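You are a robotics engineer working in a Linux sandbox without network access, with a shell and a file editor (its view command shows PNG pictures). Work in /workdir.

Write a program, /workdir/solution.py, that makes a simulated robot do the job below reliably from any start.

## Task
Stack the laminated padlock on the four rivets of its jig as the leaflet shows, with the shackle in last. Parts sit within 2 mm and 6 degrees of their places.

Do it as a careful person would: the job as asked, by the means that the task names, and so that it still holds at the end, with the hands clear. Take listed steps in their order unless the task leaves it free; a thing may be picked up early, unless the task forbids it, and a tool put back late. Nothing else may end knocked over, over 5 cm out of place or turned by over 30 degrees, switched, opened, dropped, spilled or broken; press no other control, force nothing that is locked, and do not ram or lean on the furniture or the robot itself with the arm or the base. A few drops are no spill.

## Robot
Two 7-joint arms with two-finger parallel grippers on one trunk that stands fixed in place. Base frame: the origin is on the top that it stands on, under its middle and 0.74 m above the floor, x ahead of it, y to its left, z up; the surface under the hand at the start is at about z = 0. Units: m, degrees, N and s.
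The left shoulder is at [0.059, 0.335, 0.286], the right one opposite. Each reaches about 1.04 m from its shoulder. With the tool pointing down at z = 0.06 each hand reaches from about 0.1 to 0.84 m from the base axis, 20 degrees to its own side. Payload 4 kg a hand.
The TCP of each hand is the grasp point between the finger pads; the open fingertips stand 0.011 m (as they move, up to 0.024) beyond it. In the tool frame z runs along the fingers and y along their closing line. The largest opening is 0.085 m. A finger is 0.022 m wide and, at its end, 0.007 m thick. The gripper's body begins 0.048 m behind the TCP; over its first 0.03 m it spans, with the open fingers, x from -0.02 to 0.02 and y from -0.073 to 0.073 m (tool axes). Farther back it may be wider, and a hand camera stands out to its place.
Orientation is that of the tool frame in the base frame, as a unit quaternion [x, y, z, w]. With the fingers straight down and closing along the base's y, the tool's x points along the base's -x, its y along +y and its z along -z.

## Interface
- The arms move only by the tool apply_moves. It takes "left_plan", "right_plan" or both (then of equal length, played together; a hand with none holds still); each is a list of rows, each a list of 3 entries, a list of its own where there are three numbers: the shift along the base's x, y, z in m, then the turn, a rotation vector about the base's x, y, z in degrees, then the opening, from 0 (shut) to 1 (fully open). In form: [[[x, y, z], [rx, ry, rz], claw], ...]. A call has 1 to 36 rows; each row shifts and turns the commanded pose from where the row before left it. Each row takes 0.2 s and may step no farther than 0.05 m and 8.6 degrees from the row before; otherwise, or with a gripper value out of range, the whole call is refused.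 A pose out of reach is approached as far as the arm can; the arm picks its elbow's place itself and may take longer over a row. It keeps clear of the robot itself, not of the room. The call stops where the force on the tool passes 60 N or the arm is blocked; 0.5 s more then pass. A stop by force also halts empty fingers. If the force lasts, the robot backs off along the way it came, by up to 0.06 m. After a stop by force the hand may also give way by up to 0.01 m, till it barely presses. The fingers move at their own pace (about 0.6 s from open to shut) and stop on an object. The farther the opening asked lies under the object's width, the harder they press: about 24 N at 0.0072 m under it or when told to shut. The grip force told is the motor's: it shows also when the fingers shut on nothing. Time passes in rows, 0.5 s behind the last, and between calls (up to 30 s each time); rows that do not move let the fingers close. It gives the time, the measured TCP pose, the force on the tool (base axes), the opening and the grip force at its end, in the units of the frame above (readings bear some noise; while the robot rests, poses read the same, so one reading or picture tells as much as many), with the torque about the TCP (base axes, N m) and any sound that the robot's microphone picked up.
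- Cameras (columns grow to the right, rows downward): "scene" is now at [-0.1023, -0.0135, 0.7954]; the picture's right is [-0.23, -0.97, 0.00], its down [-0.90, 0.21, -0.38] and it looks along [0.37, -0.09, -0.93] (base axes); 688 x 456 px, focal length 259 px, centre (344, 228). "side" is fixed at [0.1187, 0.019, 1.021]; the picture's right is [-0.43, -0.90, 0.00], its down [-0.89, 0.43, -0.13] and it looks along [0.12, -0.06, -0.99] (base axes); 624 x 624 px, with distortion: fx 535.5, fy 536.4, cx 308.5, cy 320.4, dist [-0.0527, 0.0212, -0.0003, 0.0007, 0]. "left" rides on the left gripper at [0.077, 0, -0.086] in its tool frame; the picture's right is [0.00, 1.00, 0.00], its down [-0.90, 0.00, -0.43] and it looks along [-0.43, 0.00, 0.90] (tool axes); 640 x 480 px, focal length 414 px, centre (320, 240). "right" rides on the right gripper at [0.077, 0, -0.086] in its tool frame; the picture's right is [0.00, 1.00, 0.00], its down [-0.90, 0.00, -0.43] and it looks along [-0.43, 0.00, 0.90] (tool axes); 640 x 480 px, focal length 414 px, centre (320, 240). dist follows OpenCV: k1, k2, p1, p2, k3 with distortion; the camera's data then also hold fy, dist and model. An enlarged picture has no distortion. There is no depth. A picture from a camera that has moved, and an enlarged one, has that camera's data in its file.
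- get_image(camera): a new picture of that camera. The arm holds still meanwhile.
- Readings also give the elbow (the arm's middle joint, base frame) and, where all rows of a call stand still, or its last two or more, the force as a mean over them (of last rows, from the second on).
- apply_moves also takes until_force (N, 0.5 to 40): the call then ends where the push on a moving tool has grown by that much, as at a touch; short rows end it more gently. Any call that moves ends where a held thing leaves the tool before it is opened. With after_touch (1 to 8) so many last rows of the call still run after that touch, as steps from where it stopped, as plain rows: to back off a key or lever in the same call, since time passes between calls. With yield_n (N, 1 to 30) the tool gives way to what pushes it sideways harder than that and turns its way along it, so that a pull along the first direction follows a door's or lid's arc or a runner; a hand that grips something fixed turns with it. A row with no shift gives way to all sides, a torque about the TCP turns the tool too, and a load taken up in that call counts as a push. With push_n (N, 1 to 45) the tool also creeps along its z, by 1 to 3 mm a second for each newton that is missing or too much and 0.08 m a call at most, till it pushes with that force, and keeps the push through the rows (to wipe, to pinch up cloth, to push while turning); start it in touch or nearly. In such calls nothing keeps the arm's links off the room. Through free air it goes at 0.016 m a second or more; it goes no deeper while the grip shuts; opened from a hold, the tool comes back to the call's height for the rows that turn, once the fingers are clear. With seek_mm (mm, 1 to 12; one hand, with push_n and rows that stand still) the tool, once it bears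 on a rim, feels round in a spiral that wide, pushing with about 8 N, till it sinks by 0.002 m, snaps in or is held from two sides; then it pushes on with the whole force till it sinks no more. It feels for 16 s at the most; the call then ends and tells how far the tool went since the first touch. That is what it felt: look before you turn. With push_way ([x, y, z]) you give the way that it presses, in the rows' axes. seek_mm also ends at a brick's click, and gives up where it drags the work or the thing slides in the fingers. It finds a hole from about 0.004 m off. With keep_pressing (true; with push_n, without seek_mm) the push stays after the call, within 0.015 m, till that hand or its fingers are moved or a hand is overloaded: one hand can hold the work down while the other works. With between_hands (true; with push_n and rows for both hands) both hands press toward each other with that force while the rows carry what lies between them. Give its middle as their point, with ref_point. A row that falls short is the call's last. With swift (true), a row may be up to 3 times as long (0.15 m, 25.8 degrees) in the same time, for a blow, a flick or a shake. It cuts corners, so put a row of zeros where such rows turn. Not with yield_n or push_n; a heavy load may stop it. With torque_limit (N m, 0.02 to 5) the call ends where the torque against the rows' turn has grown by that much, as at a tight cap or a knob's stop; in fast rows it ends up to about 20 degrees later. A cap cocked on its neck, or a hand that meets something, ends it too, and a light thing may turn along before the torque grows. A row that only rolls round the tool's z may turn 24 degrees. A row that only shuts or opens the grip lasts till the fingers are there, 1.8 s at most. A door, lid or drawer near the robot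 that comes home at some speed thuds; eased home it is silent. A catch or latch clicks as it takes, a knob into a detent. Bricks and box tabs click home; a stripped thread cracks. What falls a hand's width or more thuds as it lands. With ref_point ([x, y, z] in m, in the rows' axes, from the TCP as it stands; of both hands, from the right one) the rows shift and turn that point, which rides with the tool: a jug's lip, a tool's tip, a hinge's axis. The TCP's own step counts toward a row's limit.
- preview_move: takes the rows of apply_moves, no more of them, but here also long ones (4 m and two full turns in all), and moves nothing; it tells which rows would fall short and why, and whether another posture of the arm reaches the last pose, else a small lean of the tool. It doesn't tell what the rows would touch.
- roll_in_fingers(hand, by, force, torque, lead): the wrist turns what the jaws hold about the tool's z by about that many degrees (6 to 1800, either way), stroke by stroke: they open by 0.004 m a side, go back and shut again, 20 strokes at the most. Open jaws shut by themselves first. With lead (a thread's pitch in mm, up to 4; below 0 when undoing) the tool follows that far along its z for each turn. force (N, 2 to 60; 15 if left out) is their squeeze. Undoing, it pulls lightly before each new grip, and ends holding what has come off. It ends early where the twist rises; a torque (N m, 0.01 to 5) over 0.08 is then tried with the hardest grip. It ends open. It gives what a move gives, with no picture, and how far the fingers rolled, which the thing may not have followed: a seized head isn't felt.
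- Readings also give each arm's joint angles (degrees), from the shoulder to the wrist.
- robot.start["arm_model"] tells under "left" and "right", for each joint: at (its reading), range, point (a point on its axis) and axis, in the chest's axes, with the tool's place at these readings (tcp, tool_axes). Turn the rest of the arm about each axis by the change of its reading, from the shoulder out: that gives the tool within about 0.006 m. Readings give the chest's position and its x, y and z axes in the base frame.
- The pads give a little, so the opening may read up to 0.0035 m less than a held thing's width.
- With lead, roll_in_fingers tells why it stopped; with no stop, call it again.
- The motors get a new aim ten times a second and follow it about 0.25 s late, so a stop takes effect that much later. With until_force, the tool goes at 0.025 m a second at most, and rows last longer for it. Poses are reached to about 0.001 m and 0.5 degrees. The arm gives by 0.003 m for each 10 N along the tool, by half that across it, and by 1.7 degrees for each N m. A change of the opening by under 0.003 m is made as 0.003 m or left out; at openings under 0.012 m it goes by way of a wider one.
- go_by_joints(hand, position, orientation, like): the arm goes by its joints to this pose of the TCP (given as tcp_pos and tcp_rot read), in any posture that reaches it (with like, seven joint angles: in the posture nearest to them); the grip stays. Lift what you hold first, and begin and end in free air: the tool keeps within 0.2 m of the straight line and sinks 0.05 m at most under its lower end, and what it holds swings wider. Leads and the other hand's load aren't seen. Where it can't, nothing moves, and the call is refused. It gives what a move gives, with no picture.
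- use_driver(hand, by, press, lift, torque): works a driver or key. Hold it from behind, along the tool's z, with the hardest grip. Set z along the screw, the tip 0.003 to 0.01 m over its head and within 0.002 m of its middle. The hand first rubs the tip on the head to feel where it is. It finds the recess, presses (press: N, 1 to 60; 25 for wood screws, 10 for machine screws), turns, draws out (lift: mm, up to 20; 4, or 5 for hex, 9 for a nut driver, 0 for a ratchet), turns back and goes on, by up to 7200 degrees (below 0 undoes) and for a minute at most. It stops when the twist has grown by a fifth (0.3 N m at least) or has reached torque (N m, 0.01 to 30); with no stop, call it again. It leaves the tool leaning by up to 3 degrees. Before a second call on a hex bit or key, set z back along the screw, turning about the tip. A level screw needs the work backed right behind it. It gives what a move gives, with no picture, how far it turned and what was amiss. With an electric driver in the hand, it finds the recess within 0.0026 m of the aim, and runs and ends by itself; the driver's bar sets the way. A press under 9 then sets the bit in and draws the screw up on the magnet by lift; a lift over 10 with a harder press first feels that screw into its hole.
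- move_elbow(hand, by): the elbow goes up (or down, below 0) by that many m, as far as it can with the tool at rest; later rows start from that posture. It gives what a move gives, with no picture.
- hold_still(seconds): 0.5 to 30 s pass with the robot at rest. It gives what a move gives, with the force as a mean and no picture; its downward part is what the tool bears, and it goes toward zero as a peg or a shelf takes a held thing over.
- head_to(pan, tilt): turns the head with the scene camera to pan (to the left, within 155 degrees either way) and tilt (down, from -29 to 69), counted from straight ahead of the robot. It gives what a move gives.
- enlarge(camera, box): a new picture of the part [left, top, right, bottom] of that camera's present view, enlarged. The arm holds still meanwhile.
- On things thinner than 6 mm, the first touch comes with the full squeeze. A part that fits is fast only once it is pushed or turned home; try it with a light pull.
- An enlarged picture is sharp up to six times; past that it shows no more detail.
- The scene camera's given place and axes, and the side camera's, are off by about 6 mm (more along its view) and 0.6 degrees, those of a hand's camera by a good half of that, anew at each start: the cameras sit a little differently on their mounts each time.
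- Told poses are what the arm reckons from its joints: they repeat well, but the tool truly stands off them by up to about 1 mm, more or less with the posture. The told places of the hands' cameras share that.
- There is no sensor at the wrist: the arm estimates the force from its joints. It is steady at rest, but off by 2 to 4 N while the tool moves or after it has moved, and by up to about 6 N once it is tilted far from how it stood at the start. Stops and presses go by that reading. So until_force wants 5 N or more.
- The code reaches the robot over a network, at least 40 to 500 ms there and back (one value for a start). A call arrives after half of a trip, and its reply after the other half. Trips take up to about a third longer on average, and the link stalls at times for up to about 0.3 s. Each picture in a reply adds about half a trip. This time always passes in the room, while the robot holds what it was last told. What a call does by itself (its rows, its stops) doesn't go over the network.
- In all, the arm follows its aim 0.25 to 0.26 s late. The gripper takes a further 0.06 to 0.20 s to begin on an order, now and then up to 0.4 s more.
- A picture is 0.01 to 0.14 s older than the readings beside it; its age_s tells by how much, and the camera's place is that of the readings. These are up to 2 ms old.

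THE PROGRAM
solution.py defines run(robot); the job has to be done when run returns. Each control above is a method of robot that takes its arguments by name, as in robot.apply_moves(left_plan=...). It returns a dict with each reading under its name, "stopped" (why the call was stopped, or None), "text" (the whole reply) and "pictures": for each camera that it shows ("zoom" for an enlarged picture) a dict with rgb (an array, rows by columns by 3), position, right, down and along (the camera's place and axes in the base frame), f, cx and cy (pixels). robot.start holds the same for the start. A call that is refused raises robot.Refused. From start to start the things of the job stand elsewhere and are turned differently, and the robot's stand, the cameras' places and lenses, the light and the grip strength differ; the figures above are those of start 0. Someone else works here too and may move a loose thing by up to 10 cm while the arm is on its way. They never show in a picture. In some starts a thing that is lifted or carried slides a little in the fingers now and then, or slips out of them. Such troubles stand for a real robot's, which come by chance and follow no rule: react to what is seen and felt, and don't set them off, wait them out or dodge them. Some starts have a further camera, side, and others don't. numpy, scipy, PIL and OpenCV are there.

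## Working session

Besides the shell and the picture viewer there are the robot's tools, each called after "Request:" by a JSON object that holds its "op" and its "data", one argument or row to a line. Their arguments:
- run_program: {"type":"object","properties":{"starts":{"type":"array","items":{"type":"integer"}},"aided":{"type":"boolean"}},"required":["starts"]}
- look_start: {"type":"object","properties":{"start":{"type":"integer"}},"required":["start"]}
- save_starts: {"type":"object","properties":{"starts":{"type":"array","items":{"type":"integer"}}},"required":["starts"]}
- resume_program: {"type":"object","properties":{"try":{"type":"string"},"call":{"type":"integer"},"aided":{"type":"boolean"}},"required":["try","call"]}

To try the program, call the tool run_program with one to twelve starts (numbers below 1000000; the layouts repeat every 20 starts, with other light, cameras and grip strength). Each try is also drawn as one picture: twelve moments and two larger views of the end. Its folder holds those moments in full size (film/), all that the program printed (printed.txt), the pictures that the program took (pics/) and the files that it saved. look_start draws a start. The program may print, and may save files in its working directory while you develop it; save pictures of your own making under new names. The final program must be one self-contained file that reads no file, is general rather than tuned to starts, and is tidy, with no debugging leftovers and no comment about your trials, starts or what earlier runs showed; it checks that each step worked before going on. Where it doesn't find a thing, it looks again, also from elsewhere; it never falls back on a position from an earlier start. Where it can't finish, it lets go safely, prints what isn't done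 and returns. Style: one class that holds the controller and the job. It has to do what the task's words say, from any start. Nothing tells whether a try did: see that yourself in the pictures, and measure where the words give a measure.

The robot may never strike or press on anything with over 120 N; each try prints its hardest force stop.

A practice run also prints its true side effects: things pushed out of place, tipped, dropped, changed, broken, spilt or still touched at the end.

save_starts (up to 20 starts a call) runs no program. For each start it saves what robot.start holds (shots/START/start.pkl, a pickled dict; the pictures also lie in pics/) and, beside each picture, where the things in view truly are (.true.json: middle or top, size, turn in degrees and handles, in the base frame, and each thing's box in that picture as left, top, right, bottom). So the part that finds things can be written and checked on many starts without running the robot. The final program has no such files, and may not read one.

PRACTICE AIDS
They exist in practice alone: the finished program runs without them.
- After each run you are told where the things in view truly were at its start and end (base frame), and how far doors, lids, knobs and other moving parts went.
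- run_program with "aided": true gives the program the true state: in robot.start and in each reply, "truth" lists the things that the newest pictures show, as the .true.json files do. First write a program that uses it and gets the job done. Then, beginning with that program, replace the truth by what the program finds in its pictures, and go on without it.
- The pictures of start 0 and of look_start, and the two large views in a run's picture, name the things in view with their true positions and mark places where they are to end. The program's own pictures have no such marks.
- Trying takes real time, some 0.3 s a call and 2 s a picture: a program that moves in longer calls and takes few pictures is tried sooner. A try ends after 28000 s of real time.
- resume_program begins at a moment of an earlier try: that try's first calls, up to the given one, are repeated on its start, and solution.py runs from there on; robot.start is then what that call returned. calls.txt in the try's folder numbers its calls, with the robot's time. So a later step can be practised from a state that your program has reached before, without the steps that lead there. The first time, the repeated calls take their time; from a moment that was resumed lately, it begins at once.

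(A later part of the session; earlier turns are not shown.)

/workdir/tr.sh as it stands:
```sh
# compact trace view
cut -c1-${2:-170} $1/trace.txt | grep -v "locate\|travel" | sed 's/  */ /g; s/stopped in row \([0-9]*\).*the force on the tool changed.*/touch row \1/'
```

Request:
{"op": "resume_program", "data": {
  "try": "runs/034_start219",
  "call": 129,
  "aided": true
}}

```text
start 219: the program ran to its end; ended at 698 s after 199 calls; force stops 0; side effects: none; picture: runs/043_start219/film.png
truly, at the start (base frame, m): blue bumper middle [0.182, -0.19, 0.021], turned -96.0 degrees; silver body plate middle [0.182, 0.12, 0.019], turned -92.0 degrees; silver body plate middle [0.329, 0.209, 0.019], turned -92.0 degrees; silver body plate middle [0.188, 0.308, 0.019], turned -92.0 degrees; silver body plate middle [0.254, 0.118, 0.019], turned -92.0 degrees; silver body plate middle [0.257, 0.212, 0.019], turned -92.0 degrees; black window plate middle [0.326, 0.115, 0.019], turned -92.0 degrees; black window plate middle [0.26, 0.306, 0.019], turned -92.0 degrees; black window plate middle [0.254, -0.197, 0.019], turned -96.0 degrees; gold top plate middle [0.185, 0.214, 0.019], turned -92.0 degrees; gold top plate middle [0.332, 0.303, 0.019], turned -92.0 degrees; brass lock core middle [0.34, -0.358, 0.008], turned -8.0 degrees; red locking bar middle [0.245, -0.285, 0.015], turned -96.0 degrees; loose shackle middle [0.322, -0.24, 0.045], turned -96.0 degrees; laminated padlock leaflet middle [0.52, -0.035, 0.133], turned -92.0 degrees; rivet jig middle [0.285, -0.03, 0.034], turned -90.0 degrees
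truly, at the end (base frame, m): blue bumper middle [0.286, -0.03, 0.02], turned -90.0 degrees; silver body plate middle [0.286, -0.031, 0.041], turned -90.0 degrees; silver body plate middle [0.286, -0.03, 0.033], turned -90.0 degrees; silver body plate middle [0.286, -0.031, 0.037], turned -90.0 degrees; silver body plate middle [0.286, -0.03, 0.029], turned -90.0 degrees; silver body plate middle [0.286, -0.03, 0.025], turned -90.0 degrees; black window plate middle [0.286, -0.03, 0.049], turned -90.0 degrees; black window plate middle [0.286, -0.03, 0.053], turned -90.0 degrees; black window plate middle [0.286, -0.03, 0.045], turned -90.0 degrees; gold top plate middle [0.286, -0.03, 0.057], turned -90.0 degrees; gold top plate middle [0.286, -0.03, 0.061], turned -90.0 degrees; brass lock core middle [0.286, -0.03, 0.033], turned 12.0 degrees; red locking bar middle [0.286, -0.03, 0.049], turned -90.0 degrees; loose shackle middle [0.286, -0.03, 0.079], turned -90.0 degrees; padlock parts board middle [0.25, -0.233, 0.012], turned -96.0 degrees; plate board middle [0.257, 0.212, 0.009], turned -92.0 degrees
retry core 16; retry core 16; retry core 16; retry core 16; retry window plate 51; The padlock is stacked.
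```

```bash
cd /workdir; cp src/main.py src/main_ctx8a.py; sh tr.sh runs/043_start219 150 | grep -v "ok False\|ELBOW\|scan " | head -36; sh tr.sh runs/043_start219 150 | grep -B12 "ADD window plate 51 False" | grep -v "ELBOW\|scan "; cat src/main.py src/dev.py src/inject.py > solution.py; sed -i "s/^ODDS = .*/ODDS = {'plate': .25, 'bumper': .4, 'core': .7, 'bar': .5, 'shackle': .6}/" solution.py; tail -3 solution.py
```

```text
 recognise p2 window plate 0.89 [ 253.4 -197.1 17. 84.1 -0. 0. ]
 recognise p3 core 0.77 [ 178.6 -180.7 17. 39.1 -0. 89.9]
 plan core [ 178.6 -180.7 17. ] left (0, 0, 23) [-1. -0. -0.] w16 t0 s0 cost 25.2 final False yaw 129>39 ok True
 recognise p4 core 0.86 [ 179.3 -180.9 16.9 38.9 0. 90. ]
 move left t=275.5 SHORT [-0.2 -0.1 5.7 -0.1 0. 0. ] F [-1.3, 0.0, 1.1] w 26.9 touch row 17
 move left t=277.0 SHORT [-0.2 -0.1 5.7 -0.1 0. 0. ] F [-1.2, -0.3, 0.8] w 26.9 touch row 3
 pick None w 26.9 jig [285.3 -29.8 -0.9 90.3 0. 0. ]
 recognise p6 core 0.81 [ 181.1 -178.6 16.9 39.1 -0. 90.3]
ADD core 16 False t=286.1 cpu=8
 plan core [ 181.1 -178.6 16.9] left (0, 0, 13.5) [ 0 0 -1] w27 t0 s0 cost 33.5 final False yaw 39>-6 ok True
 recognise p7 core 0.85 [ 181. -178.6 16.8 39.2 0. 90. ]
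 move left t=301.9 ok [ 0.1 -0.1 -0.6 -0.1 0.2 -0.1] F [-0.1, 0.5, 1.7] w 38.5 
 squeeze t=303.6 w 27.3 force 32.7
 pick [ -0. 13.5 26.8 179.9 0.2 -90.1] w 27.3 jig [285.3 -29.8 -0.9 90.3 0. 0. ]
 move left t=311.5 SHORT [0.1 0.4 1.8 0.1 0. 0.2] F [-1.3, 1.0, 2.4] w 27.3 touch row 12
 set_down True
ADD core 16 False t=314.4 cpu=13
 plan core [190.3 3.9 7.9] left (0, 0, 23) [-1. -0. -0.] w16 t0 s0 cost 24.7 final False yaw 84>174 ok True
 recognise p8 core 0.86 [186.7 4.5 7.7 -5.8 0. 90.1]
 move left t=331.3 ok [ 0.5 -0.1 -0. 0.2 0.1 -0. ] F [-1.6, 0.5, 0.9] w 27.3 
 squeeze t=333.1 w 15.7 force 29.1
 pick [-23. 0. 17.8 -90. 0.1 -90.2] w 15.7 jig [285.3 -29.8 -0.9 90.3 0. 0. ]
 move left t=342.0 ok [ 0. -0.5 1.4 0.1 0.1 0.1] F [-0.5, 1.4, 5.2] w 15.7 
 set_down True
ADD core 16 False t=345.8 cpu=19
 plan core [101.1 -75.7 7.9] left (0, 0, 23) [-1. -0. -0.] w16 t32 s0 cost 21.4 final False yaw 174>225 ok True
 recognise p9 core 0.88 [101.8 -78.4 7.8 84.1 0. 89.8]
 move left t=354.4 ok [ 0.1 -0.5 -0.2 -0. -0.1 -0.1] F [0.3, -0.7, 1.7] w 27.3 
 squeeze t=356.1 w 16.1 force 28.7
 pick [ -15.3 0. 32.7 -90.1 -0. -122.1] w 16.1 jig [285.3 -29.8 -0.9 90.3 0. 0. ]
 move left t=367.7 SHORT [ 0.1 -0.2 2.3 0.1 -0.3 0. ] F [-2.8, 1.2, 2.9] w 16.1 touch row 12
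 move left t=368.8 ok [0.1 0.1 2.3 0.1 0.1 0. ] F [-2.4, 0.2, 6.8] w 16.1 
 set_down True
ADD core 16 False t=372.1 cpu=21
 plan core [188.5 -13. 0. ] left (0, 0, 23) [-0.9 0.5 0. ] w16 t0 s0 cost 1.1 final True yaw 195>90 ok True
 recognise p10 core 0.91 [189.2 -12.5 -0. 135. 0. -0. ]
 move right t=524.4 SHORT [-0.3 0.3 3.1 -0.2 -0.1 0.1] F [-0.1, 0.3, 1.6] w 64.0 touch row 13
 lower True
 confirm False
 insert None
 move right t=560.8 ok [ 0.6 0.2 4.3 0. -0. 0.1] F [-0.7, -1.7, 9.1] w 0.0 
 tamp None
 confirm False
 rummage p33 window plate missing {} [286.5 -30.1 54.4 90.2 -0.5 -8.7]
ADD window plate 51 False t=564.5 cpu=103
    d = _Dropper(robot); d.job = PadlockJob(d); d.job.run()
ODDS = {'plate': .25, 'bumper': .4, 'core': .7, 'bar': .5, 'shackle': .6}
WHEN = (.3, 3.8)
```

Request:
{"op": "run_program", "data": {
  "starts": [220,221,222,223,224,225,226,227],
  "aided": true
}}

```text
start 220: the program ran to its end; ended at 708 s after 357 calls; force stops 0; side effects: none; picture: runs/044_start220/film.png
truly, at the start (base frame, m): blue bumper middle [0.244, -0.286, 0.021], turned -80.0 degrees; silver body plate middle [0.223, 0.083, 0.019], turned -95.0 degrees; silver body plate middle [0.375, 0.165, 0.019], turned -95.0 degrees; silver body plate middle [0.239, 0.271, 0.019], turned -95.0 degrees; silver body plate middle [0.295, 0.077, 0.019], turned -95.0 degrees; silver body plate middle [0.303, 0.171, 0.019], turned -95.0 degrees; black window plate middle [0.367, 0.071, 0.019], turned -95.0 degrees; black window plate middle [0.311, 0.265, 0.019], turned -95.0 degrees; black window plate middle [0.315, -0.274, 0.019], turned -80.0 degrees; gold top plate middle [0.231, 0.177, 0.019], turned -95.0 degrees; gold top plate middle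 [0.383, 0.258, 0.019], turned -95.0 degrees; brass lock core middle [0.229, -0.159, 0.017], turned 17.0 degrees; red locking bar middle [0.351, -0.331, 0.015], turned 85.0 degrees; loose shackle middle [0.392, -0.297, 0.045], turned -80.0 degrees; laminated padlock leaflet middle [0.569, -0.091, 0.133], turned -90.0 degrees; plate board middle [0.303, 0.171, 0.009], turned -95.0 degrees
truly, at the end (base frame, m): blue bumper middle [0.335, -0.08, 0.02], turned -90.0 degrees; silver body plate middle [0.336, -0.08, 0.041], turned -90.0 degrees; silver body plate middle [0.335, -0.08, 0.025], turned -90.0 degrees; silver body plate middle [0.336, -0.08, 0.029], turned -90.0 degrees; silver body plate middle [0.336, -0.08, 0.037], turned -90.0 degrees; silver body plate middle [0.336, -0.08, 0.033], turned -90.0 degrees; black window plate middle [0.335, -0.08, 0.049], turned -90.0 degrees; black window plate middle [0.335, -0.08, 0.053], turned -90.0 degrees; black window plate middle [0.335, -0.08, 0.045], turned -90.0 degrees; gold top plate middle [0.336, -0.08, 0.061], turned -90.0 degrees; gold top plate middle [0.336, -0.08, 0.057], turned -90.0 degrees; brass lock core middle [0.335, -0.08, 0.033], turned -66.0 degrees; red locking bar middle [0.335, -0.08, 0.049], turned 90.0 degrees; loose shackle middle [0.336, -0.08, 0.079], turned -90.0 degrees; padlock parts board middle [0.321, -0.309, 0.012], turned -80.0 degrees; plate board middle [0.303, 0.171, 0.009], turned -95.0 degrees
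LOST bumper after 3.2s, moved [-0.3 -0.1 20.1], to jig [ -92.2 -206.2   53.1]
retry bumper 16; LOST body plate after 5.6s, moved [  85.4 -106.4  113. ], to jig [-27.2  57.1 145. ]
retry body plate 27; retry body plate 35; LOST body plate after 3.4s, moved [ 0.1 -0.1 19.6], to jig [-45.5  92.3  44.8]
retry body plate 39; LOST core after 4.9s, moved [ 80.7  58.1 101.3], to jig [-24.8 -20.9 144.4]
retry core 16; retry core 16; retry core 16; LOST window plate after 6.5s, moved [  33.3 -290.3  114.2], to jig [  9.5  54.  144.8]
retry window plate 47; The padlock is stacked.

start 221: the program ran to its end; ended at 681 s after 373 calls; force stops 0; side effects: none; picture: runs/044_start221/film.png
truly, at the start (base frame, m): blue bumper middle [0.173, -0.219, 0.021], turned -83.0 degrees; silver body plate middle [0.172, 0.13, 0.019], turned -93.0 degrees; silver body plate middle [0.32, 0.218, 0.019], turned -93.0 degrees; silver body plate middle [0.18, 0.318, 0.019], turned -93.0 degrees; silver body plate middle [0.244, 0.127, 0.019], turned -93.0 degrees; silver body plate middle [0.248, 0.221, 0.019], turned -93.0 degrees; black window plate middle [0.316, 0.124, 0.019], turned -93.0 degrees; black window plate middle [0.252, 0.315, 0.019], turned -93.0 degrees; black window plate middle [0.245, -0.211, 0.019], turned -83.0 degrees; gold top plate middle [0.176, 0.224, 0.019], turned -93.0 degrees; gold top plate middle [0.324, 0.312, 0.019], turned -93.0 degrees; brass lock core middle [0.368, -0.304, 0.026], turned 44.0 degrees; red locking bar middle [0.289, -0.284, 0.015], turned 132.0 degrees; loose shackle middle [0.321, -0.237, 0.045], turned -83.0 degrees; laminated padlock leaflet middle [0.524, 0.009, 0.133], turned -90.0 degrees; rivet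 jig middle [0.285, -0.03, 0.034], turned -90.0 degrees
truly, at the end (base frame, m): blue bumper middle [0.284, -0.03, 0.02], turned -89.0 degrees; silver body plate middle [0.285, -0.03, 0.029], turned -89.0 degrees; silver body plate middle [0.285, -0.03, 0.025], turned -89.0 degrees; silver body plate middle [0.285, -0.03, 0.041], turned -89.0 degrees; silver body plate middle [0.285, -0.03, 0.037], turned 91.0 degrees; silver body plate middle [0.285, -0.03, 0.033], turned -89.0 degrees; black window plate middle [0.285, -0.03, 0.053], turned -89.0 degrees; black window plate middle [0.285, -0.03, 0.049], turned -89.0 degrees; black window plate middle [0.285, -0.03, 0.045], turned -89.0 degrees; gold top plate middle [0.285, -0.03, 0.057], turned -89.0 degrees; gold top plate middle [0.285, -0.03, 0.061], turned -89.0 degrees; brass lock core middle [0.285, -0.03, 0.033], turned 10.0 degrees; red locking bar middle [0.285, -0.03, 0.049], turned 91.0 degrees; loose shackle middle [0.285, -0.03, 0.079], turned -88.0 degrees; padlock parts board middle [0.248, -0.245, 0.012], turned -82.0 degrees; plate board middle [0.248, 0.22, 0.009], turned -93.0 degrees
LOST bumper after 3.6s, moved [ 0.3  0.2 80.9], to jig [-111.5 -189.1  113.8]
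retry bumper 16; LOST body plate after 3.6s, moved [ 0.7  0.  81.5], to jig [ 35.  249.1 112.8]
retry body plate 23; LOST body plate after 5.0s, moved [  40.4 -156.6  113.1], to jig [  0.3   0.2 144.6]
retry body plate 27; LOST body plate after 3.9s, moved [  0.2   0.4 110.7], to jig [-101.6  348.4  145.2]
retry body plate 35; LOST body plate after 5.4s, moved [  82.9 -176.2  111.1], to jig [-18.8 174.7 144.5]
retry body plate 39; LOST window plate after 5.7s, moved [  43.  -204.6  114.1], to jig [ 11.2 138.9 144.5]
retry window plate 43; LOST bar after 4.2s, moved [  6.2  58.1 106.4], to jig [  10.6 -195.4  144.3]
retry bar 43; retry window plate 47; LOST window plate after 3.3s, moved [-0.4 -0.2 20. ], to jig [ 30.7 150.7  50.9]
retry window plate 51; LOST shackle after 3.6s, moved [-0.2  0.2 83.7], to jig [  34.1 -206.   145.1]
retry shackle 43; The padlock is stacked.

start 222: the program ran to its end; ended at 1689 s after 555 calls; force stops 0; side effects: none; picture: runs/044_start222/film.png
truly, at the start (base frame, m): blue bumper middle [0.172, -0.218, 0.021], turned -78.0 degrees; silver body plate middle [0.192, 0.108, 0.019], turned -91.0 degrees; silver body plate middle [0.337, 0.2, 0.019], turned -91.0 degrees; silver body plate middle [0.195, 0.296, 0.019], turned -91.0 degrees; silver body plate middle [0.264, 0.107, 0.019], turned -91.0 degrees; silver body plate middle [0.265, 0.201, 0.019], turned -91.0 degrees; black window plate middle [0.336, 0.106, 0.019], turned -91.0 degrees; black window plate middle [0.267, 0.295, 0.019], turned -91.0 degrees; black window plate middle [0.243, -0.203, 0.019], turned -78.0 degrees; gold top plate middle [0.193, 0.202, 0.019], turned -91.0 degrees; gold top plate middle [0.339, 0.294, 0.019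], turned -91.0 degrees; brass lock core middle [0.182, -0.024, 0.017], turned -130.0 degrees; red locking bar middle [0.276, -0.262, 0.015], turned 112.0 degrees; loose shackle middle [0.321, -0.223, 0.045], turned -78.0 degrees; laminated padlock leaflet middle [0.511, -0.086, 0.133], turned -90.0 degrees; padlock parts board middle [0.25, -0.238, 0.012], turned -78.0 degrees
truly, at the end (base frame, m): blue bumper middle [0.287, -0.031, 0.02], turned -90.0 degrees; silver body plate middle [0.287, -0.031, 0.029], turned -90.0 degrees; silver body plate middle [0.303, -0.005, 0.025], turned -98.0 degrees; silver body plate middle [0.287, -0.031, 0.037], turned -90.0 degrees; silver body plate middle [0.287, -0.031, 0.041], turned -90.0 degrees; silver body plate middle [0.287, -0.031, 0.033], turned -90.0 degrees; black window plate middle [0.336, 0.106, 0.019], turned -91.0 degrees; black window plate middle [0.267, 0.295, 0.019], turned -91.0 degrees; black window plate middle [0.243, -0.203, 0.019], turned -78.0 degrees; gold top plate middle [0.193, 0.202, 0.019], turned -91.0 degrees; gold top plate middle [0.339, 0.294, 0.019], turned -91.0 degrees; brass lock core middle [0.182, -0.024, 0.017], turned -130.0 degrees; red locking bar middle [0.276, -0.262, 0.015], turned 112.0 degrees; loose shackle middle [0.321, -0.223, 0.045], turned -78.0 degrees; padlock parts board middle [0.25, -0.238, 0.012], turned -78.0 degrees; plate board middle [0.265, 0.201, 0.009], turned -91.0 degrees
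LOST body plate after 6.2s, moved [ -53.2 -233.   113.9], to jig [ -0.4  -1.  145.4]
retry body plate 23; retry body plate 23; retry body plate 23; retry body plate 23; LOST body plate after 3.4s, moved [  19.7 -102.5  112.9], to jig [ 10.3  35.3 145.8]
retry body plate 23; Stopped: no body plate was found. Not stacked: body plate, core, window plate, bar, window plate, window plate, top plate, top plate, shackle

start 223: the program ran to its end; ended at 530 s after 288 calls; force stops 0; side effects: none; picture: runs/044_start223/film.png
truly, at the start (base frame, m): blue bumper middle [0.182, -0.235, 0.021], turned -77.0 degrees; silver body plate middle [0.167, 0.155, 0.019], turned -99.0 degrees; silver body plate middle [0.324, 0.226, 0.019], turned -99.0 degrees; silver body plate middle [0.196, 0.341, 0.019], turned -99.0 degrees; silver body plate middle [0.239, 0.144, 0.019], turned -99.0 degrees; silver body plate middle [0.253, 0.237, 0.019], turned -99.0 degrees; black window plate middle [0.31, 0.133, 0.019], turned -99.0 degrees; black window plate middle [0.268, 0.33, 0.019], turned -99.0 degrees; black window plate middle [0.252, -0.22, 0.019], turned -77.0 degrees; gold top plate middle [0.182, 0.248, 0.019], turned -99.0 degrees; gold top plate middle [0.339, 0.319, 0.019], turned -99.0 degrees; brass lock core middle [0.153, -0.081, 0.017], turned -12.0 degrees; red locking bar middle [0.258, -0.299, 0.015], turned -68.0 degrees; loose shackle middle [0.33, -0.239, 0.045], turned -77.0 degrees; laminated padlock leaflet middle [0.53, -0.062, 0.133], turned -89.0 degrees; plate board middle [0.253, 0.237, 0.009], turned -99.0 degrees
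truly, at the end (base frame, m): blue bumper middle [0.285, -0.031, 0.02], turned -90.0 degrees; silver body plate middle [0.286, -0.031, 0.033], turned -89.0 degrees; silver body plate middle [0.285, -0.03, 0.025], turned -90.0 degrees; silver body plate middle [0.286, -0.031, 0.037], turned -90.0 degrees; silver body plate middle [0.286, -0.031, 0.041], turned -90.0 degrees; silver body plate middle [0.285, -0.031, 0.029], turned -90.0 degrees; black window plate middle [0.286, -0.031, 0.049], turned -90.0 degrees; black window plate middle [0.285, -0.03, 0.053], turned -89.0 degrees; black window plate middle [0.286, -0.03, 0.045], turned -90.0 degrees; gold top plate middle [0.286, -0.03, 0.057], turned -90.0 degrees; gold top plate middle [0.286, -0.03, 0.061], turned -89.0 degrees; brass lock core middle [0.286, -0.031, 0.033], turned -33.0 degrees; red locking bar middle [0.286, -0.031, 0.049], turned -90.0 degrees; loose shackle middle [0.286, -0.03, 0.079], turned -89.0 degrees; padlock parts board middle [0.26, -0.255, 0.012], turned -77.0 degrees; plate board middle [0.253, 0.237, 0.009], turned -99.0 degrees
LOST bumper after 5.2s, moved [ 93.7 177.7 111.5], to jig [ -9.2 -26.2 145.3]
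retry bumper 16; LOST body plate after 1.2s, moved [ 0.2  0.3 20.8], to jig [-118.   184.    51.6]
retry body plate 27; LOST body plate after 3.0s, moved [ 34.1 -94.3 113.7], to jig [-11.4  79.3 144.9]
retry body plate 27; LOST bar after 5.2s, moved [ 29.9 210.9 106.1], to jig [  2.8 -57.4 144.5]
retry bar 43; The padlock is stacked.

start 224: the program ran to its end; ended at 650 s after 322 calls; force stops 0; side effects: none; picture: runs/044_start224/film.png
truly, at the start (base frame, m): blue bumper middle [0.233, -0.141, 0.021], turned -93.0 degrees; silver body plate middle [0.25, 0.132, 0.019], turned -86.0 degrees; silver body plate middle [0.386, 0.237, 0.019], turned -86.0 degrees; silver body plate middle [0.236, 0.32, 0.019], turned -86.0 degrees; silver body plate middle [0.322, 0.138, 0.019], turned -86.0 degrees; silver body plate middle [0.314, 0.231, 0.019], turned -86.0 degrees; black window plate middle [0.393, 0.143, 0.019], turned -86.0 degrees; black window plate middle [0.307, 0.325, 0.019], turned -86.0 degrees; black window plate middle [0.305, -0.145, 0.019], turned -93.0 degrees; gold top plate middle [0.243, 0.226, 0.019], turned -86.0 degrees; gold top plate middle [0.379, 0.33, 0.019], turned -86.0 degrees; brass lock core middle [0.201, -0.264, 0.026], turned 86.0 degrees; red locking bar middle [0.299, -0.233, 0.015], turned -93.0 degrees; loose shackle middle [0.374, -0.185, 0.045], turned -93.0 degrees; laminated padlock leaflet middle [0.569, 0.035, 0.133], turned -92.0 degrees; rivet jig middle [0.335, 0.02, 0.034], turned -90.0 degrees
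truly, at the end (base frame, m): blue bumper middle [0.335, 0.02, 0.02], turned -90.0 degrees; silver body plate middle [0.335, 0.02, 0.037], turned -89.0 degrees; silver body plate middle [0.335, 0.02, 0.041], turned -89.0 degrees; silver body plate middle [0.335, 0.02, 0.029], turned -90.0 degrees; silver body plate middle [0.336, 0.02, 0.025], turned -90.0 degrees; silver body plate middle [0.335, 0.02, 0.033], turned -89.0 degrees; black window plate middle [0.335, 0.02, 0.049], turned -90.0 degrees; black window plate middle [0.337, 0.076, 0.024], turned -86.0 degrees; black window plate middle [0.335, 0.02, 0.045], turned -90.0 degrees; gold top plate middle [0.336, 0.02, 0.057], turned -90.0 degrees; gold top plate middle [0.336, 0.02, 0.061], turned -90.0 degrees; brass lock core middle [0.335, 0.02, 0.033], turned 101.0 degrees; red locking bar middle [0.336, 0.02, 0.049], turned -90.0 degrees; loose shackle middle [0.335, 0.02, 0.079], turned -89.0 degrees; plate board middle [0.314, 0.231, 0.009], turned -86.0 degrees; padlock parts board middle [0.302, -0.181, 0.012], turned -93.0 degrees
LOST body plate after 4.3s, moved [  5.3 -27.6 114.5], to jig [-16.1 184.  144.8]
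retry body plate 31; LOST core after 3.9s, moved [-0.9  0.3 68.1], to jig [-135.8 -284.9  121.6]
retry core 16; LOST window plate after 5.9s, moved [  28.5 -306.9  113.6], to jig [ -0.   -0.6 145.3]
LOST shackle after 4.8s, moved [ -7.6 112.3  83.5], to jig [ 31.  -93.2 145. ]
retry shackle 43; retry shackle 43; retry shackle 43; retry shackle 43; retry shackle 43; The padlock is stacked.

start 225: the program ran to its end; ended at 1228 s after 486 calls; force stops 0; side effects: none; picture: runs/044_start225/film.png
truly, at the start (base frame, m): blue bumper middle [0.23, -0.321, 0.021], turned -88.0 degrees; silver body plate middle [0.241, 0.013, 0.019], turned -82.0 degrees; silver body plate middle [0.371, 0.125, 0.019], turned -82.0 degrees; silver body plate middle [0.216, 0.199, 0.019], turned -82.0 degrees; silver body plate middle [0.312, 0.022, 0.019], turned -82.0 degrees; silver body plate middle [0.3, 0.116, 0.019], turned -82.0 degrees; black window plate middle [0.383, 0.032, 0.019], turned -82.0 degrees; black window plate middle [0.287, 0.209, 0.019], turned -82.0 degrees; black window plate middle [0.302, -0.319, 0.019], turned -89.0 degrees; gold top plate middle [0.228, 0.106, 0.019], turned -82.0 degrees; gold top plate middle [0.358, 0.218, 0.019], turned -82.0 degrees; brass lock core middle [0.454, -0.465, 0.017], turned 62.0 degrees; red locking bar middle [0.265, -0.402, 0.015], turned -79.0 degrees; loose shackle middle [0.375, -0.353, 0.045], turned -88.0 degrees; laminated padlock leaflet middle [0.564, -0.089, 0.133], turned -86.0 degrees; padlock parts board middle [0.303, -0.355, 0.012], turned -88.0 degrees
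truly, at the end (base frame, m): blue bumper middle [0.336, -0.121, 0.02], turned -89.0 degrees; silver body plate middle [0.336, -0.121, 0.033], turned -89.0 degrees; silver body plate middle [0.336, -0.121, 0.029], turned -89.0 degrees; silver body plate middle [0.336, -0.12, 0.041], turned -89.0 degrees; silver body plate middle [0.336, -0.12, 0.025], turned -89.0 degrees; silver body plate middle [0.336, -0.12, 0.037], turned -89.0 degrees; black window plate middle [0.336, -0.12, 0.045], turned -89.0 degrees; black window plate middle [0.287, 0.212, 0.019], turned -83.0 degrees; black window plate middle [0.302, -0.319, 0.019], turned -89.0 degrees; gold top plate middle [0.228, 0.11, 0.019], turned -83.0 degrees; gold top plate middle [0.358, 0.222, 0.019], turned -83.0 degrees; brass lock core middle [0.336, -0.121, 0.033], turned 86.0 degrees; red locking bar middle [0.265, -0.402, 0.015], turned -79.0 degrees; loose shackle middle [0.375, -0.353, 0.045], turned -88.0 degrees; padlock parts board middle [0.303, -0.355, 0.012], turned -88.0 degrees
LOST bumper after 4.4s, moved [ 16.   23.7 112.3], to jig [ -89.5 -167.9  144.9]
retry bumper 16; LOST body plate after 5.3s, moved [  -1.5 -138.8  113.7], to jig [ 34.7 116.6 145.3]
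retry body plate 27; LOST body plate after 4.1s, moved [  0.1   0.5 113.7], to jig [-35.9 247.4 145.3]
retry body plate 35; LOST body plate after 5.7s, moved [ 109.  -193.3  114.5], to jig [-12.6 136.9 146.1]
retry body plate 39; retry core 16; retry bar 43; retry bar 43; retry bar 43; retry bar 43; retry bar 43; retry bar 43; retry bar 43; retry bar 43; retry bar 43; retry bar 43; retry bar 43; retry bar 43; retry bar 43; retry bar 43; retry bar 43; retry bar 43; retry bar 43; retry bar 43; retry bar 43; retry bar 43; Stopped: the bar did not get to its place. Not stacked: bar, window plate, window plate, top plate, top plate, shackle

start 226: the program ran to its end; ended at 632 s after 346 calls; force stops 0; side effects: none; picture: runs/044_start226/film.png
truly, at the start (base frame, m): blue bumper middle [0.291, -0.223, 0.021], turned -93.0 degrees; silver body plate middle [0.294, 0.129, 0.019], turned -78.0 degrees; silver body plate middle [0.415, 0.251, 0.019], turned -78.0 degrees; silver body plate middle [0.255, 0.313, 0.019], turned -78.0 degrees; silver body plate middle [0.364, 0.144, 0.019], turned -78.0 degrees; silver body plate middle [0.345, 0.236, 0.019], turned -78.0 degrees; black window plate middle [0.435, 0.159, 0.019], turned -78.0 degrees; black window plate middle [0.325, 0.328, 0.019], turned -78.0 degrees; black window plate middle [0.363, -0.226, 0.019], turned -93.0 degrees; gold top plate middle [0.274, 0.221, 0.019], turned -78.0 degrees; gold top plate middle [0.396, 0.343, 0.019], turned -78.0 degrees; brass lock core middle [0.249, -0.078, 0.017], turned -32.0 degrees; red locking bar middle [0.39, -0.297, 0.015], turned -135.0 degrees; loose shackle middle [0.433, -0.266, 0.045], turned -93.0 degrees; plate board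 middle [0.345, 0.236, 0.009], turned -78.0 degrees; laminated padlock leaflet middle [0.623, -0.045, 0.133], turned -91.0 degrees
truly, at the end (base frame, m): blue bumper middle [0.384, -0.03, 0.02], turned -90.0 degrees; silver body plate middle [0.384, -0.03, 0.033], turned -90.0 degrees; silver body plate middle [0.384, -0.03, 0.041], turned -90.0 degrees; silver body plate middle [0.384, -0.03, 0.029], turned -90.0 degrees; silver body plate middle [0.384, -0.03, 0.025], turned -90.0 degrees; silver body plate middle [0.384, -0.03, 0.037], turned -90.0 degrees; black window plate middle [0.384, -0.03, 0.045], turned -90.0 degrees; black window plate middle [0.384, -0.03, 0.049], turned -90.0 degrees; black window plate middle [0.384, -0.03, 0.053], turned -90.0 degrees; gold top plate middle [0.384, -0.03, 0.057], turned -90.0 degrees; gold top plate middle [0.384, -0.03, 0.061], turned 90.0 degrees; brass lock core middle [0.384, -0.03, 0.033], turned 79.0 degrees; red locking bar middle [0.384, -0.03, 0.049], turned -90.0 degrees; loose shackle middle [0.384, -0.03, 0.079], turned -90.0 degrees; padlock parts board middle [0.361, -0.262, 0.012], turned -93.0 degrees; plate board middle [0.345, 0.236, 0.009], turned -78.0 degrees
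LOST bumper after 2.9s, moved [-0.6  0.1 20.5], to jig [ -95.2 -192.6   53.3]
retry bumper 16; LOST body plate after 3.7s, moved [-0.3 -0.5 83.2], to jig [-19.5 174.7 113.7]
retry body plate 23; LOST body plate after 3.5s, moved [-0.2  0.3 83.4], to jig [-90.1 159.  113.9]
retry body plate 31; LOST body plate after 5.0s, moved [  -2.1 -160.8  108.9], to jig [ 27.8 119.  145.4]
retry body plate 39; LOST core after 3.6s, moved [-0.4 -0.5 74.3], to jig [-135.1  -48.6  116.8]
retry core 16; retry core 16; retry core 16; LOST top plate after 5.0s, moved [  35.7 -144.2  112.1], to jig [ 50.  228.9 144.3]
retry top plate 59; LOST shackle after 3.5s, moved [ 0.1 -0.3 84.3], to jig [  49.7 -236.2  145.5]
retry shackle 43; The padlock is stacked.

start 227: the program ran to its end; ended at 941 s after 387 calls; force stops 0; side effects: none; picture: runs/044_start227/film.png
truly, at the start (base frame, m): blue bumper middle [0.228, -0.247, 0.021], turned -88.0 degrees; silver body plate middle [0.212, 0.099, 0.019], turned -103.0 degrees; silver body plate middle [0.373, 0.159, 0.019], turned -103.0 degrees; silver body plate middle [0.254, 0.283, 0.019], turned -103.0 degrees; silver body plate middle [0.282, 0.083, 0.019], turned -103.0 degrees; silver body plate middle [0.303, 0.175, 0.019], turned -103.0 degrees; black window plate middle [0.353, 0.068, 0.019], turned -103.0 degrees; black window plate middle [0.324, 0.267, 0.019], turned -103.0 degrees; black window plate middle [0.3, -0.244, 0.019], turned -88.0 degrees; gold top plate middle [0.233, 0.191, 0.019], turned -103.0 degrees; gold top plate middle [0.394, 0.251, 0.019], turned -103.0 degrees; brass lock core middle [0.221, -0.398, 0.017], turned 13.0 degrees; red locking bar middle [0.348, -0.302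, 0.015], turned -80.0 degrees; loose shackle middle [0.373, -0.277, 0.045], turned -88.0 degrees; plate board middle [0.303, 0.175, 0.009], turned -103.0 degrees; laminated padlock leaflet middle [0.575, -0.115, 0.133], turned -91.0 degrees
truly, at the end (base frame, m): blue bumper middle [0.335, -0.08, 0.02], turned -90.0 degrees; silver body plate middle [0.336, -0.08, 0.033], turned -90.0 degrees; silver body plate middle [0.336, -0.08, 0.025], turned -90.0 degrees; silver body plate middle [0.336, -0.08, 0.037], turned -89.0 degrees; silver body plate middle [0.336, -0.08, 0.029], turned -90.0 degrees; silver body plate middle [0.336, -0.08, 0.041], turned -89.0 degrees; black window plate middle [0.336, -0.08, 0.049], turned -90.0 degrees; black window plate middle [0.336, -0.08, 0.045], turned -90.0 degrees; black window plate middle [0.336, -0.08, 0.053], turned -90.0 degrees; gold top plate middle [0.336, -0.08, 0.061], turned -89.0 degrees; gold top plate middle [0.336, -0.08, 0.057], turned -89.0 degrees; brass lock core middle [0.336, -0.08, 0.033], turned -14.0 degrees; red locking bar middle [0.336, -0.08, 0.049], turned -90.0 degrees; loose shackle middle [0.336, -0.08, 0.079], turned -89.0 degrees; padlock parts board middle [0.303, -0.279, 0.012], turned -87.0 degrees; plate board middle [0.303, 0.172, 0.009], turned -102.0 degrees
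LOST bumper after 6.5s, moved [106.7 167.7  60.1], to jig [-0.1  0.1 92.6]
retry bumper 16; LOST core after 5.7s, moved [46.4 79.  99.6], to jig [ -65.5 -235.7  146.7]
retry core 16; retry core 16; LOST window plate after 4.8s, moved [-0.1  0.  82.6], to jig [ 16.6 148.6 114. ]
retry window plate 43; LOST bar after 5.8s, moved [ 11.8  78.3 106.3], to jig [  26.  -143.1  145.9]
retry bar 43; retry bar 43; retry bar 43; retry bar 43; LOST window plate after 4.5s, moved [ 0.4 -0.2 82.6], to jig [ -34.2 -163.3  113.5]
retry window plate 51; LOST top plate after 3.4s, moved [ 0.1  0.3 20.2], to jig [-104.2  270.5   50.2]
retry top plate 59; retry shackle 43; retry shackle 43; LOST shackle after 4.6s, moved [ 0.4  0.  83.3], to jig [  38.5 -195.6  146.3]
retry shackle 43; The padlock is stacked.
```

```bash
cd /workdir && cp src/main_final039.py solution.py; echo == 225; sh tr.sh runs/044_start225 150 | grep -v "ok False\|ELBOW" | awk '/ADD body plate 39 True/{f=1} f' | head -70
```

```text
== 225
ADD body plate 39 True t=349.3 cpu=51
 plan core [ 454.5 -465.7 -0. ] right (0, 0, 23) [1. 0. 0.] w16 t0 s0 cost 1.2 final True yaw -90>-90 ok True
 recognise p70 core 0.88 [ 454.5 -465.2 0. 5.1 -0. 0. ]
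 move right t=361.4 ok [-0. 0.3 -0.1 0.2 -0.2 -0.3] F [0.2, -0.7, -0.4] w 27.2 
 squeeze t=362.9 w 15.5 force 22.6
 pick [ -0.4 -0.1 43.6 89.7 -0.2 179.8] w 15.5 jig [ 336.4 -129.1 -0.3 90.1 0. 0. ]
 measure None w 15.5 jig None
 move right t=376.5 ok [ 0.7 -0.1 1.6 0. -0.2 0.1] F [-0.9, -0.1, 4.7] w 15.5 
 set_down True
 insert None
 scan right (None,) [ 486. -456.8 220.2] missing {'jig': 1} leaflet [468. -97. 0. 4.5 -63. 0. ] mount [[1.6, 2.42, -4.01, 0.13, -0.36, 0.
 move right t=399.0 SHORT [ 117.7 -160.6 -29.9 -3.7 4. -166.6] F [-7.4, -0.8, 8.1] w 85.3 stopped in row 20 (right hand): the arm was blocke
 straighten True
 scan right (None,) [ 530.1 -422.5 269.4] missing {'jig': 1} leaflet [467.1 -95.4 0. 4. -63. 0. ] mount [[1.6, 2.42, -4.01, 0.13, -0.36, 0.
 scan right (None,) [ 445.4 -528.2 268.8] missing {'jig': 1} leaflet [467.1 -95.4 0. 4. -63. 0. ] mount [[1.6, 2.42, -4.01, 0.13, -0.36, 0.
 scan right ('core',) [ 485.8 -457.4 219.6] missing {'jig': 1} leaflet [467.1 -95.4 0. 4. -63. 0. ] mount [[1.6, 2.42, -4.01, 0.13, -0.36, 
 move right t=431.6 SHORT [ 120.9 -157. -31.3 -2.7 5.1 -163. ] F [-0.8, -0.5, -1.3] w 85.3 stopped in row 20 (right hand): the arm was block
 straighten True
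 scan right ('core',) [ 530.3 -423.3 269.5] missing {'jig': 1} leaflet [466.9 -95.4 0. 4. -63. 0. ] mount [[1.6, 2.42, -4.01, 0.13, -0.36, 
 scan right ('core',) [ 444.5 -526.2 268.9] missing {'jig': 1} leaflet [466.9 -95.4 0. 4. -63. 0. ] mount [[1.6, 2.42, -4.01, 0.13, -0.36, 
 scan right (None,) [ 366.3 -358.1 341.3] missing {'jig': 1} leaflet [467.1 -95.4 0. 4. -63. 0. ] mount [[1.6, 2.42, -4.01, 0.13, -0.36, 0.
 recognise p80 jig 0.56 [ 336.2 -119.9 0.1 91.1 0. -0. ]
 scan right (None,) [ 378.4 -106.2 339.7] missing {} leaflet [467.1 -95.4 0. 4. -63. 0. ] mount [[1.6, 2.42, -4.01, 0.13, -0.36, 0.17], [1.
ADD core 16 False t=472.7 cpu=56
 plan core [ 454.5 -465.2 0. ] right (0, 0, 23) [ 0.9 -0.5 -0. ] w16 t0 s0 cost 1.2 final True yaw -115>-89 ok True
 recognise p81 core 0.88 [ 454.7 -465.9 0. 5.1 0. 0. ]
 move right t=484.9 ok [ 0.2 0.4 -0.3 -0. -0.2 -0.1] F [1.1, -2.6, -0.8] w 26.7 
 squeeze t=486.3 w 16.0 force 25.8
 pick [ -0.5 -0.1 43.4 59.9 -0.2 -179.9] w 16.0 jig [ 336.2 -119.9 0.1 91.1 0. -0. ]
 measure [ -0.2 -0. 43.2 59.9 -0. 179.9] w 16.0 jig [ 336. -120.1 0.1 91.1 0. 0. ]
 move right t=498.0 SHORT [ 0.3 -0.5 2.4 -0. -0.1 -0.2] F [-0.2, -1.4, 0.4] w 16.0 touch row 21
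 lower True
 confirm True
 insert None
ADD core 16 True t=501.4 cpu=58
 plan window plate [384.1 32.8 17. ] right (0, 0, 2) [-1 0 0] w64 t0 s0 cost 1.0 final True yaw -172>-179 ok True
 recognise p84 window plate 0.82 [382.9 36.6 17.1 98.4 -0. 0. ]
 move right t=513.3 ok [-0.1 -0.5 -0.2 -0.1 -0.2 0.1] F [0.4, -2.2, -1.7] w 75.2 
 squeeze t=515.0 w 64.0 force 24.5
 pick [ 0.1 -0. 14.3 -89.9 0.1 -179.8] w 64.0 jig [ 335.8 -120.2 0.2 91.1 0. 0. ]
 measure [ -0.1 -0.1 14.2 -89.8 0.3 -179.4] w 64.0 jig [ 335.7 -119.6 0.2 91.1 0. 0. ]
 move right t=523.9 ok [-0.1 -0.1 1.5 0.1 -0.4 -0.1] F [1.0, -2.7, 3.0] w 64.0 
 lower True
 confirm True
 insert None
ADD window plate 43 True t=527.3 cpu=60
 plan bar [365.8 585.7 20.9] left (0, 0, 8.5) [-1 0 0] w27 t20 s0 cost 47.4 final False yaw 95>183 ok True
 recognise p87 bar 0.30 [346.9 595.7 5.5 -0. -0. 90. ]
 pick None w 38.0 jig [ 335.6 -119.5 1.1 91.3 0. 0. ]
 recognise p89 bar 0.60 [397.6 580. 23.3 -0. 0.1 93.3]
 scan left (None,) [412. 543.4 220.4] missing {} leaflet [467.1 -95.4 0. 4. -63. 0. ] mount [[-0.67, -2.66, -1.53, -0.04, 0.12, 0.12], [-0.
ADD bar 43 False t=554.1 cpu=66
 plan bar [397.6 580. 23.3] right (0, 0, 8.5) [1 0 0] w27 t-58 s0 cost 31.6 final False yaw -90>-90 ok True
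 recognise p90 bar 0.32 [391.7 588.5 5.5 -0. -0. 90. ]
 pick None w 38.0 jig [ 335.6 -119.5 1.1 91.3 0. 0. ]
 recognise p92 bar 0.49 [408.2 565.4 21. -2.6 -6.4 -28.5]
 scan right (None,) [348.7 392.6 268.2] missing {} leaflet [467.1 -95.4 0. 4. -63. 0. ] mount [[1.6, 2.42, -4.01, 0.13, -0.36, 0.17], [1.41,
ADD bar 43 False t=588.6 cpu=69
 plan bar [408.2 565.4 21. ] left (0, 0, 8.5) [-1 0 0] w27 t0 s0 cost 16.7 final False yaw 87>41 ok True
 recognise p93 bar 0.42 [413.7 574. 3.9 -3.5 -9.5 20.6]
 pick None w 38.5 jig [ 335.6 -119.5 1.1 91.3 0. 0. ]
 scan left (None,) [429.1 561.6 220.8] missing {'bar': 1} leaflet [467.1 -95.4 0. 4. -63. 0. ] mount [[-0.67, -2.66, -1.53, -0.04, 0.12, 0.1
 recognise p96 bar 0.44 [415.3 577.5 22.5 -0. 0. 90. ]
 recognise p97 bar 0.44 [442.7 577.5 22.5 -0.1 -0. 90. ]
 scan left (None,) [435.8 557.9 257. ] missing {'bar': 1} leaflet [467.1 -95.4 0. 4. -63. 0. ] mount [[-0.67, -2.66, -1.53, -0.04, 0.12, 0.1
 recognise p99 bar 0.54 [415.5 566.1 16.2 178.1 9.5 76.8]
 scan left (None,) [388.9 491.2 267. ] missing {} leaflet [467.1 -95.4 0. 4. -63. 0. ] mount [[-0.67, -2.66, -1.53, -0.04, 0.12, 0.12], [-0.
ADD bar 43 False t=650.2 cpu=81
 plan bar [415.5 566.1 16.2] left (0, 0, 8.5) [1 0 0] w27 t0 s0 cost 46.6 final False yaw 88>-1 ok True
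 recognise p100 bar 0.70 [410.2 564.8 15.5 176.8 7.7 66.1]
```

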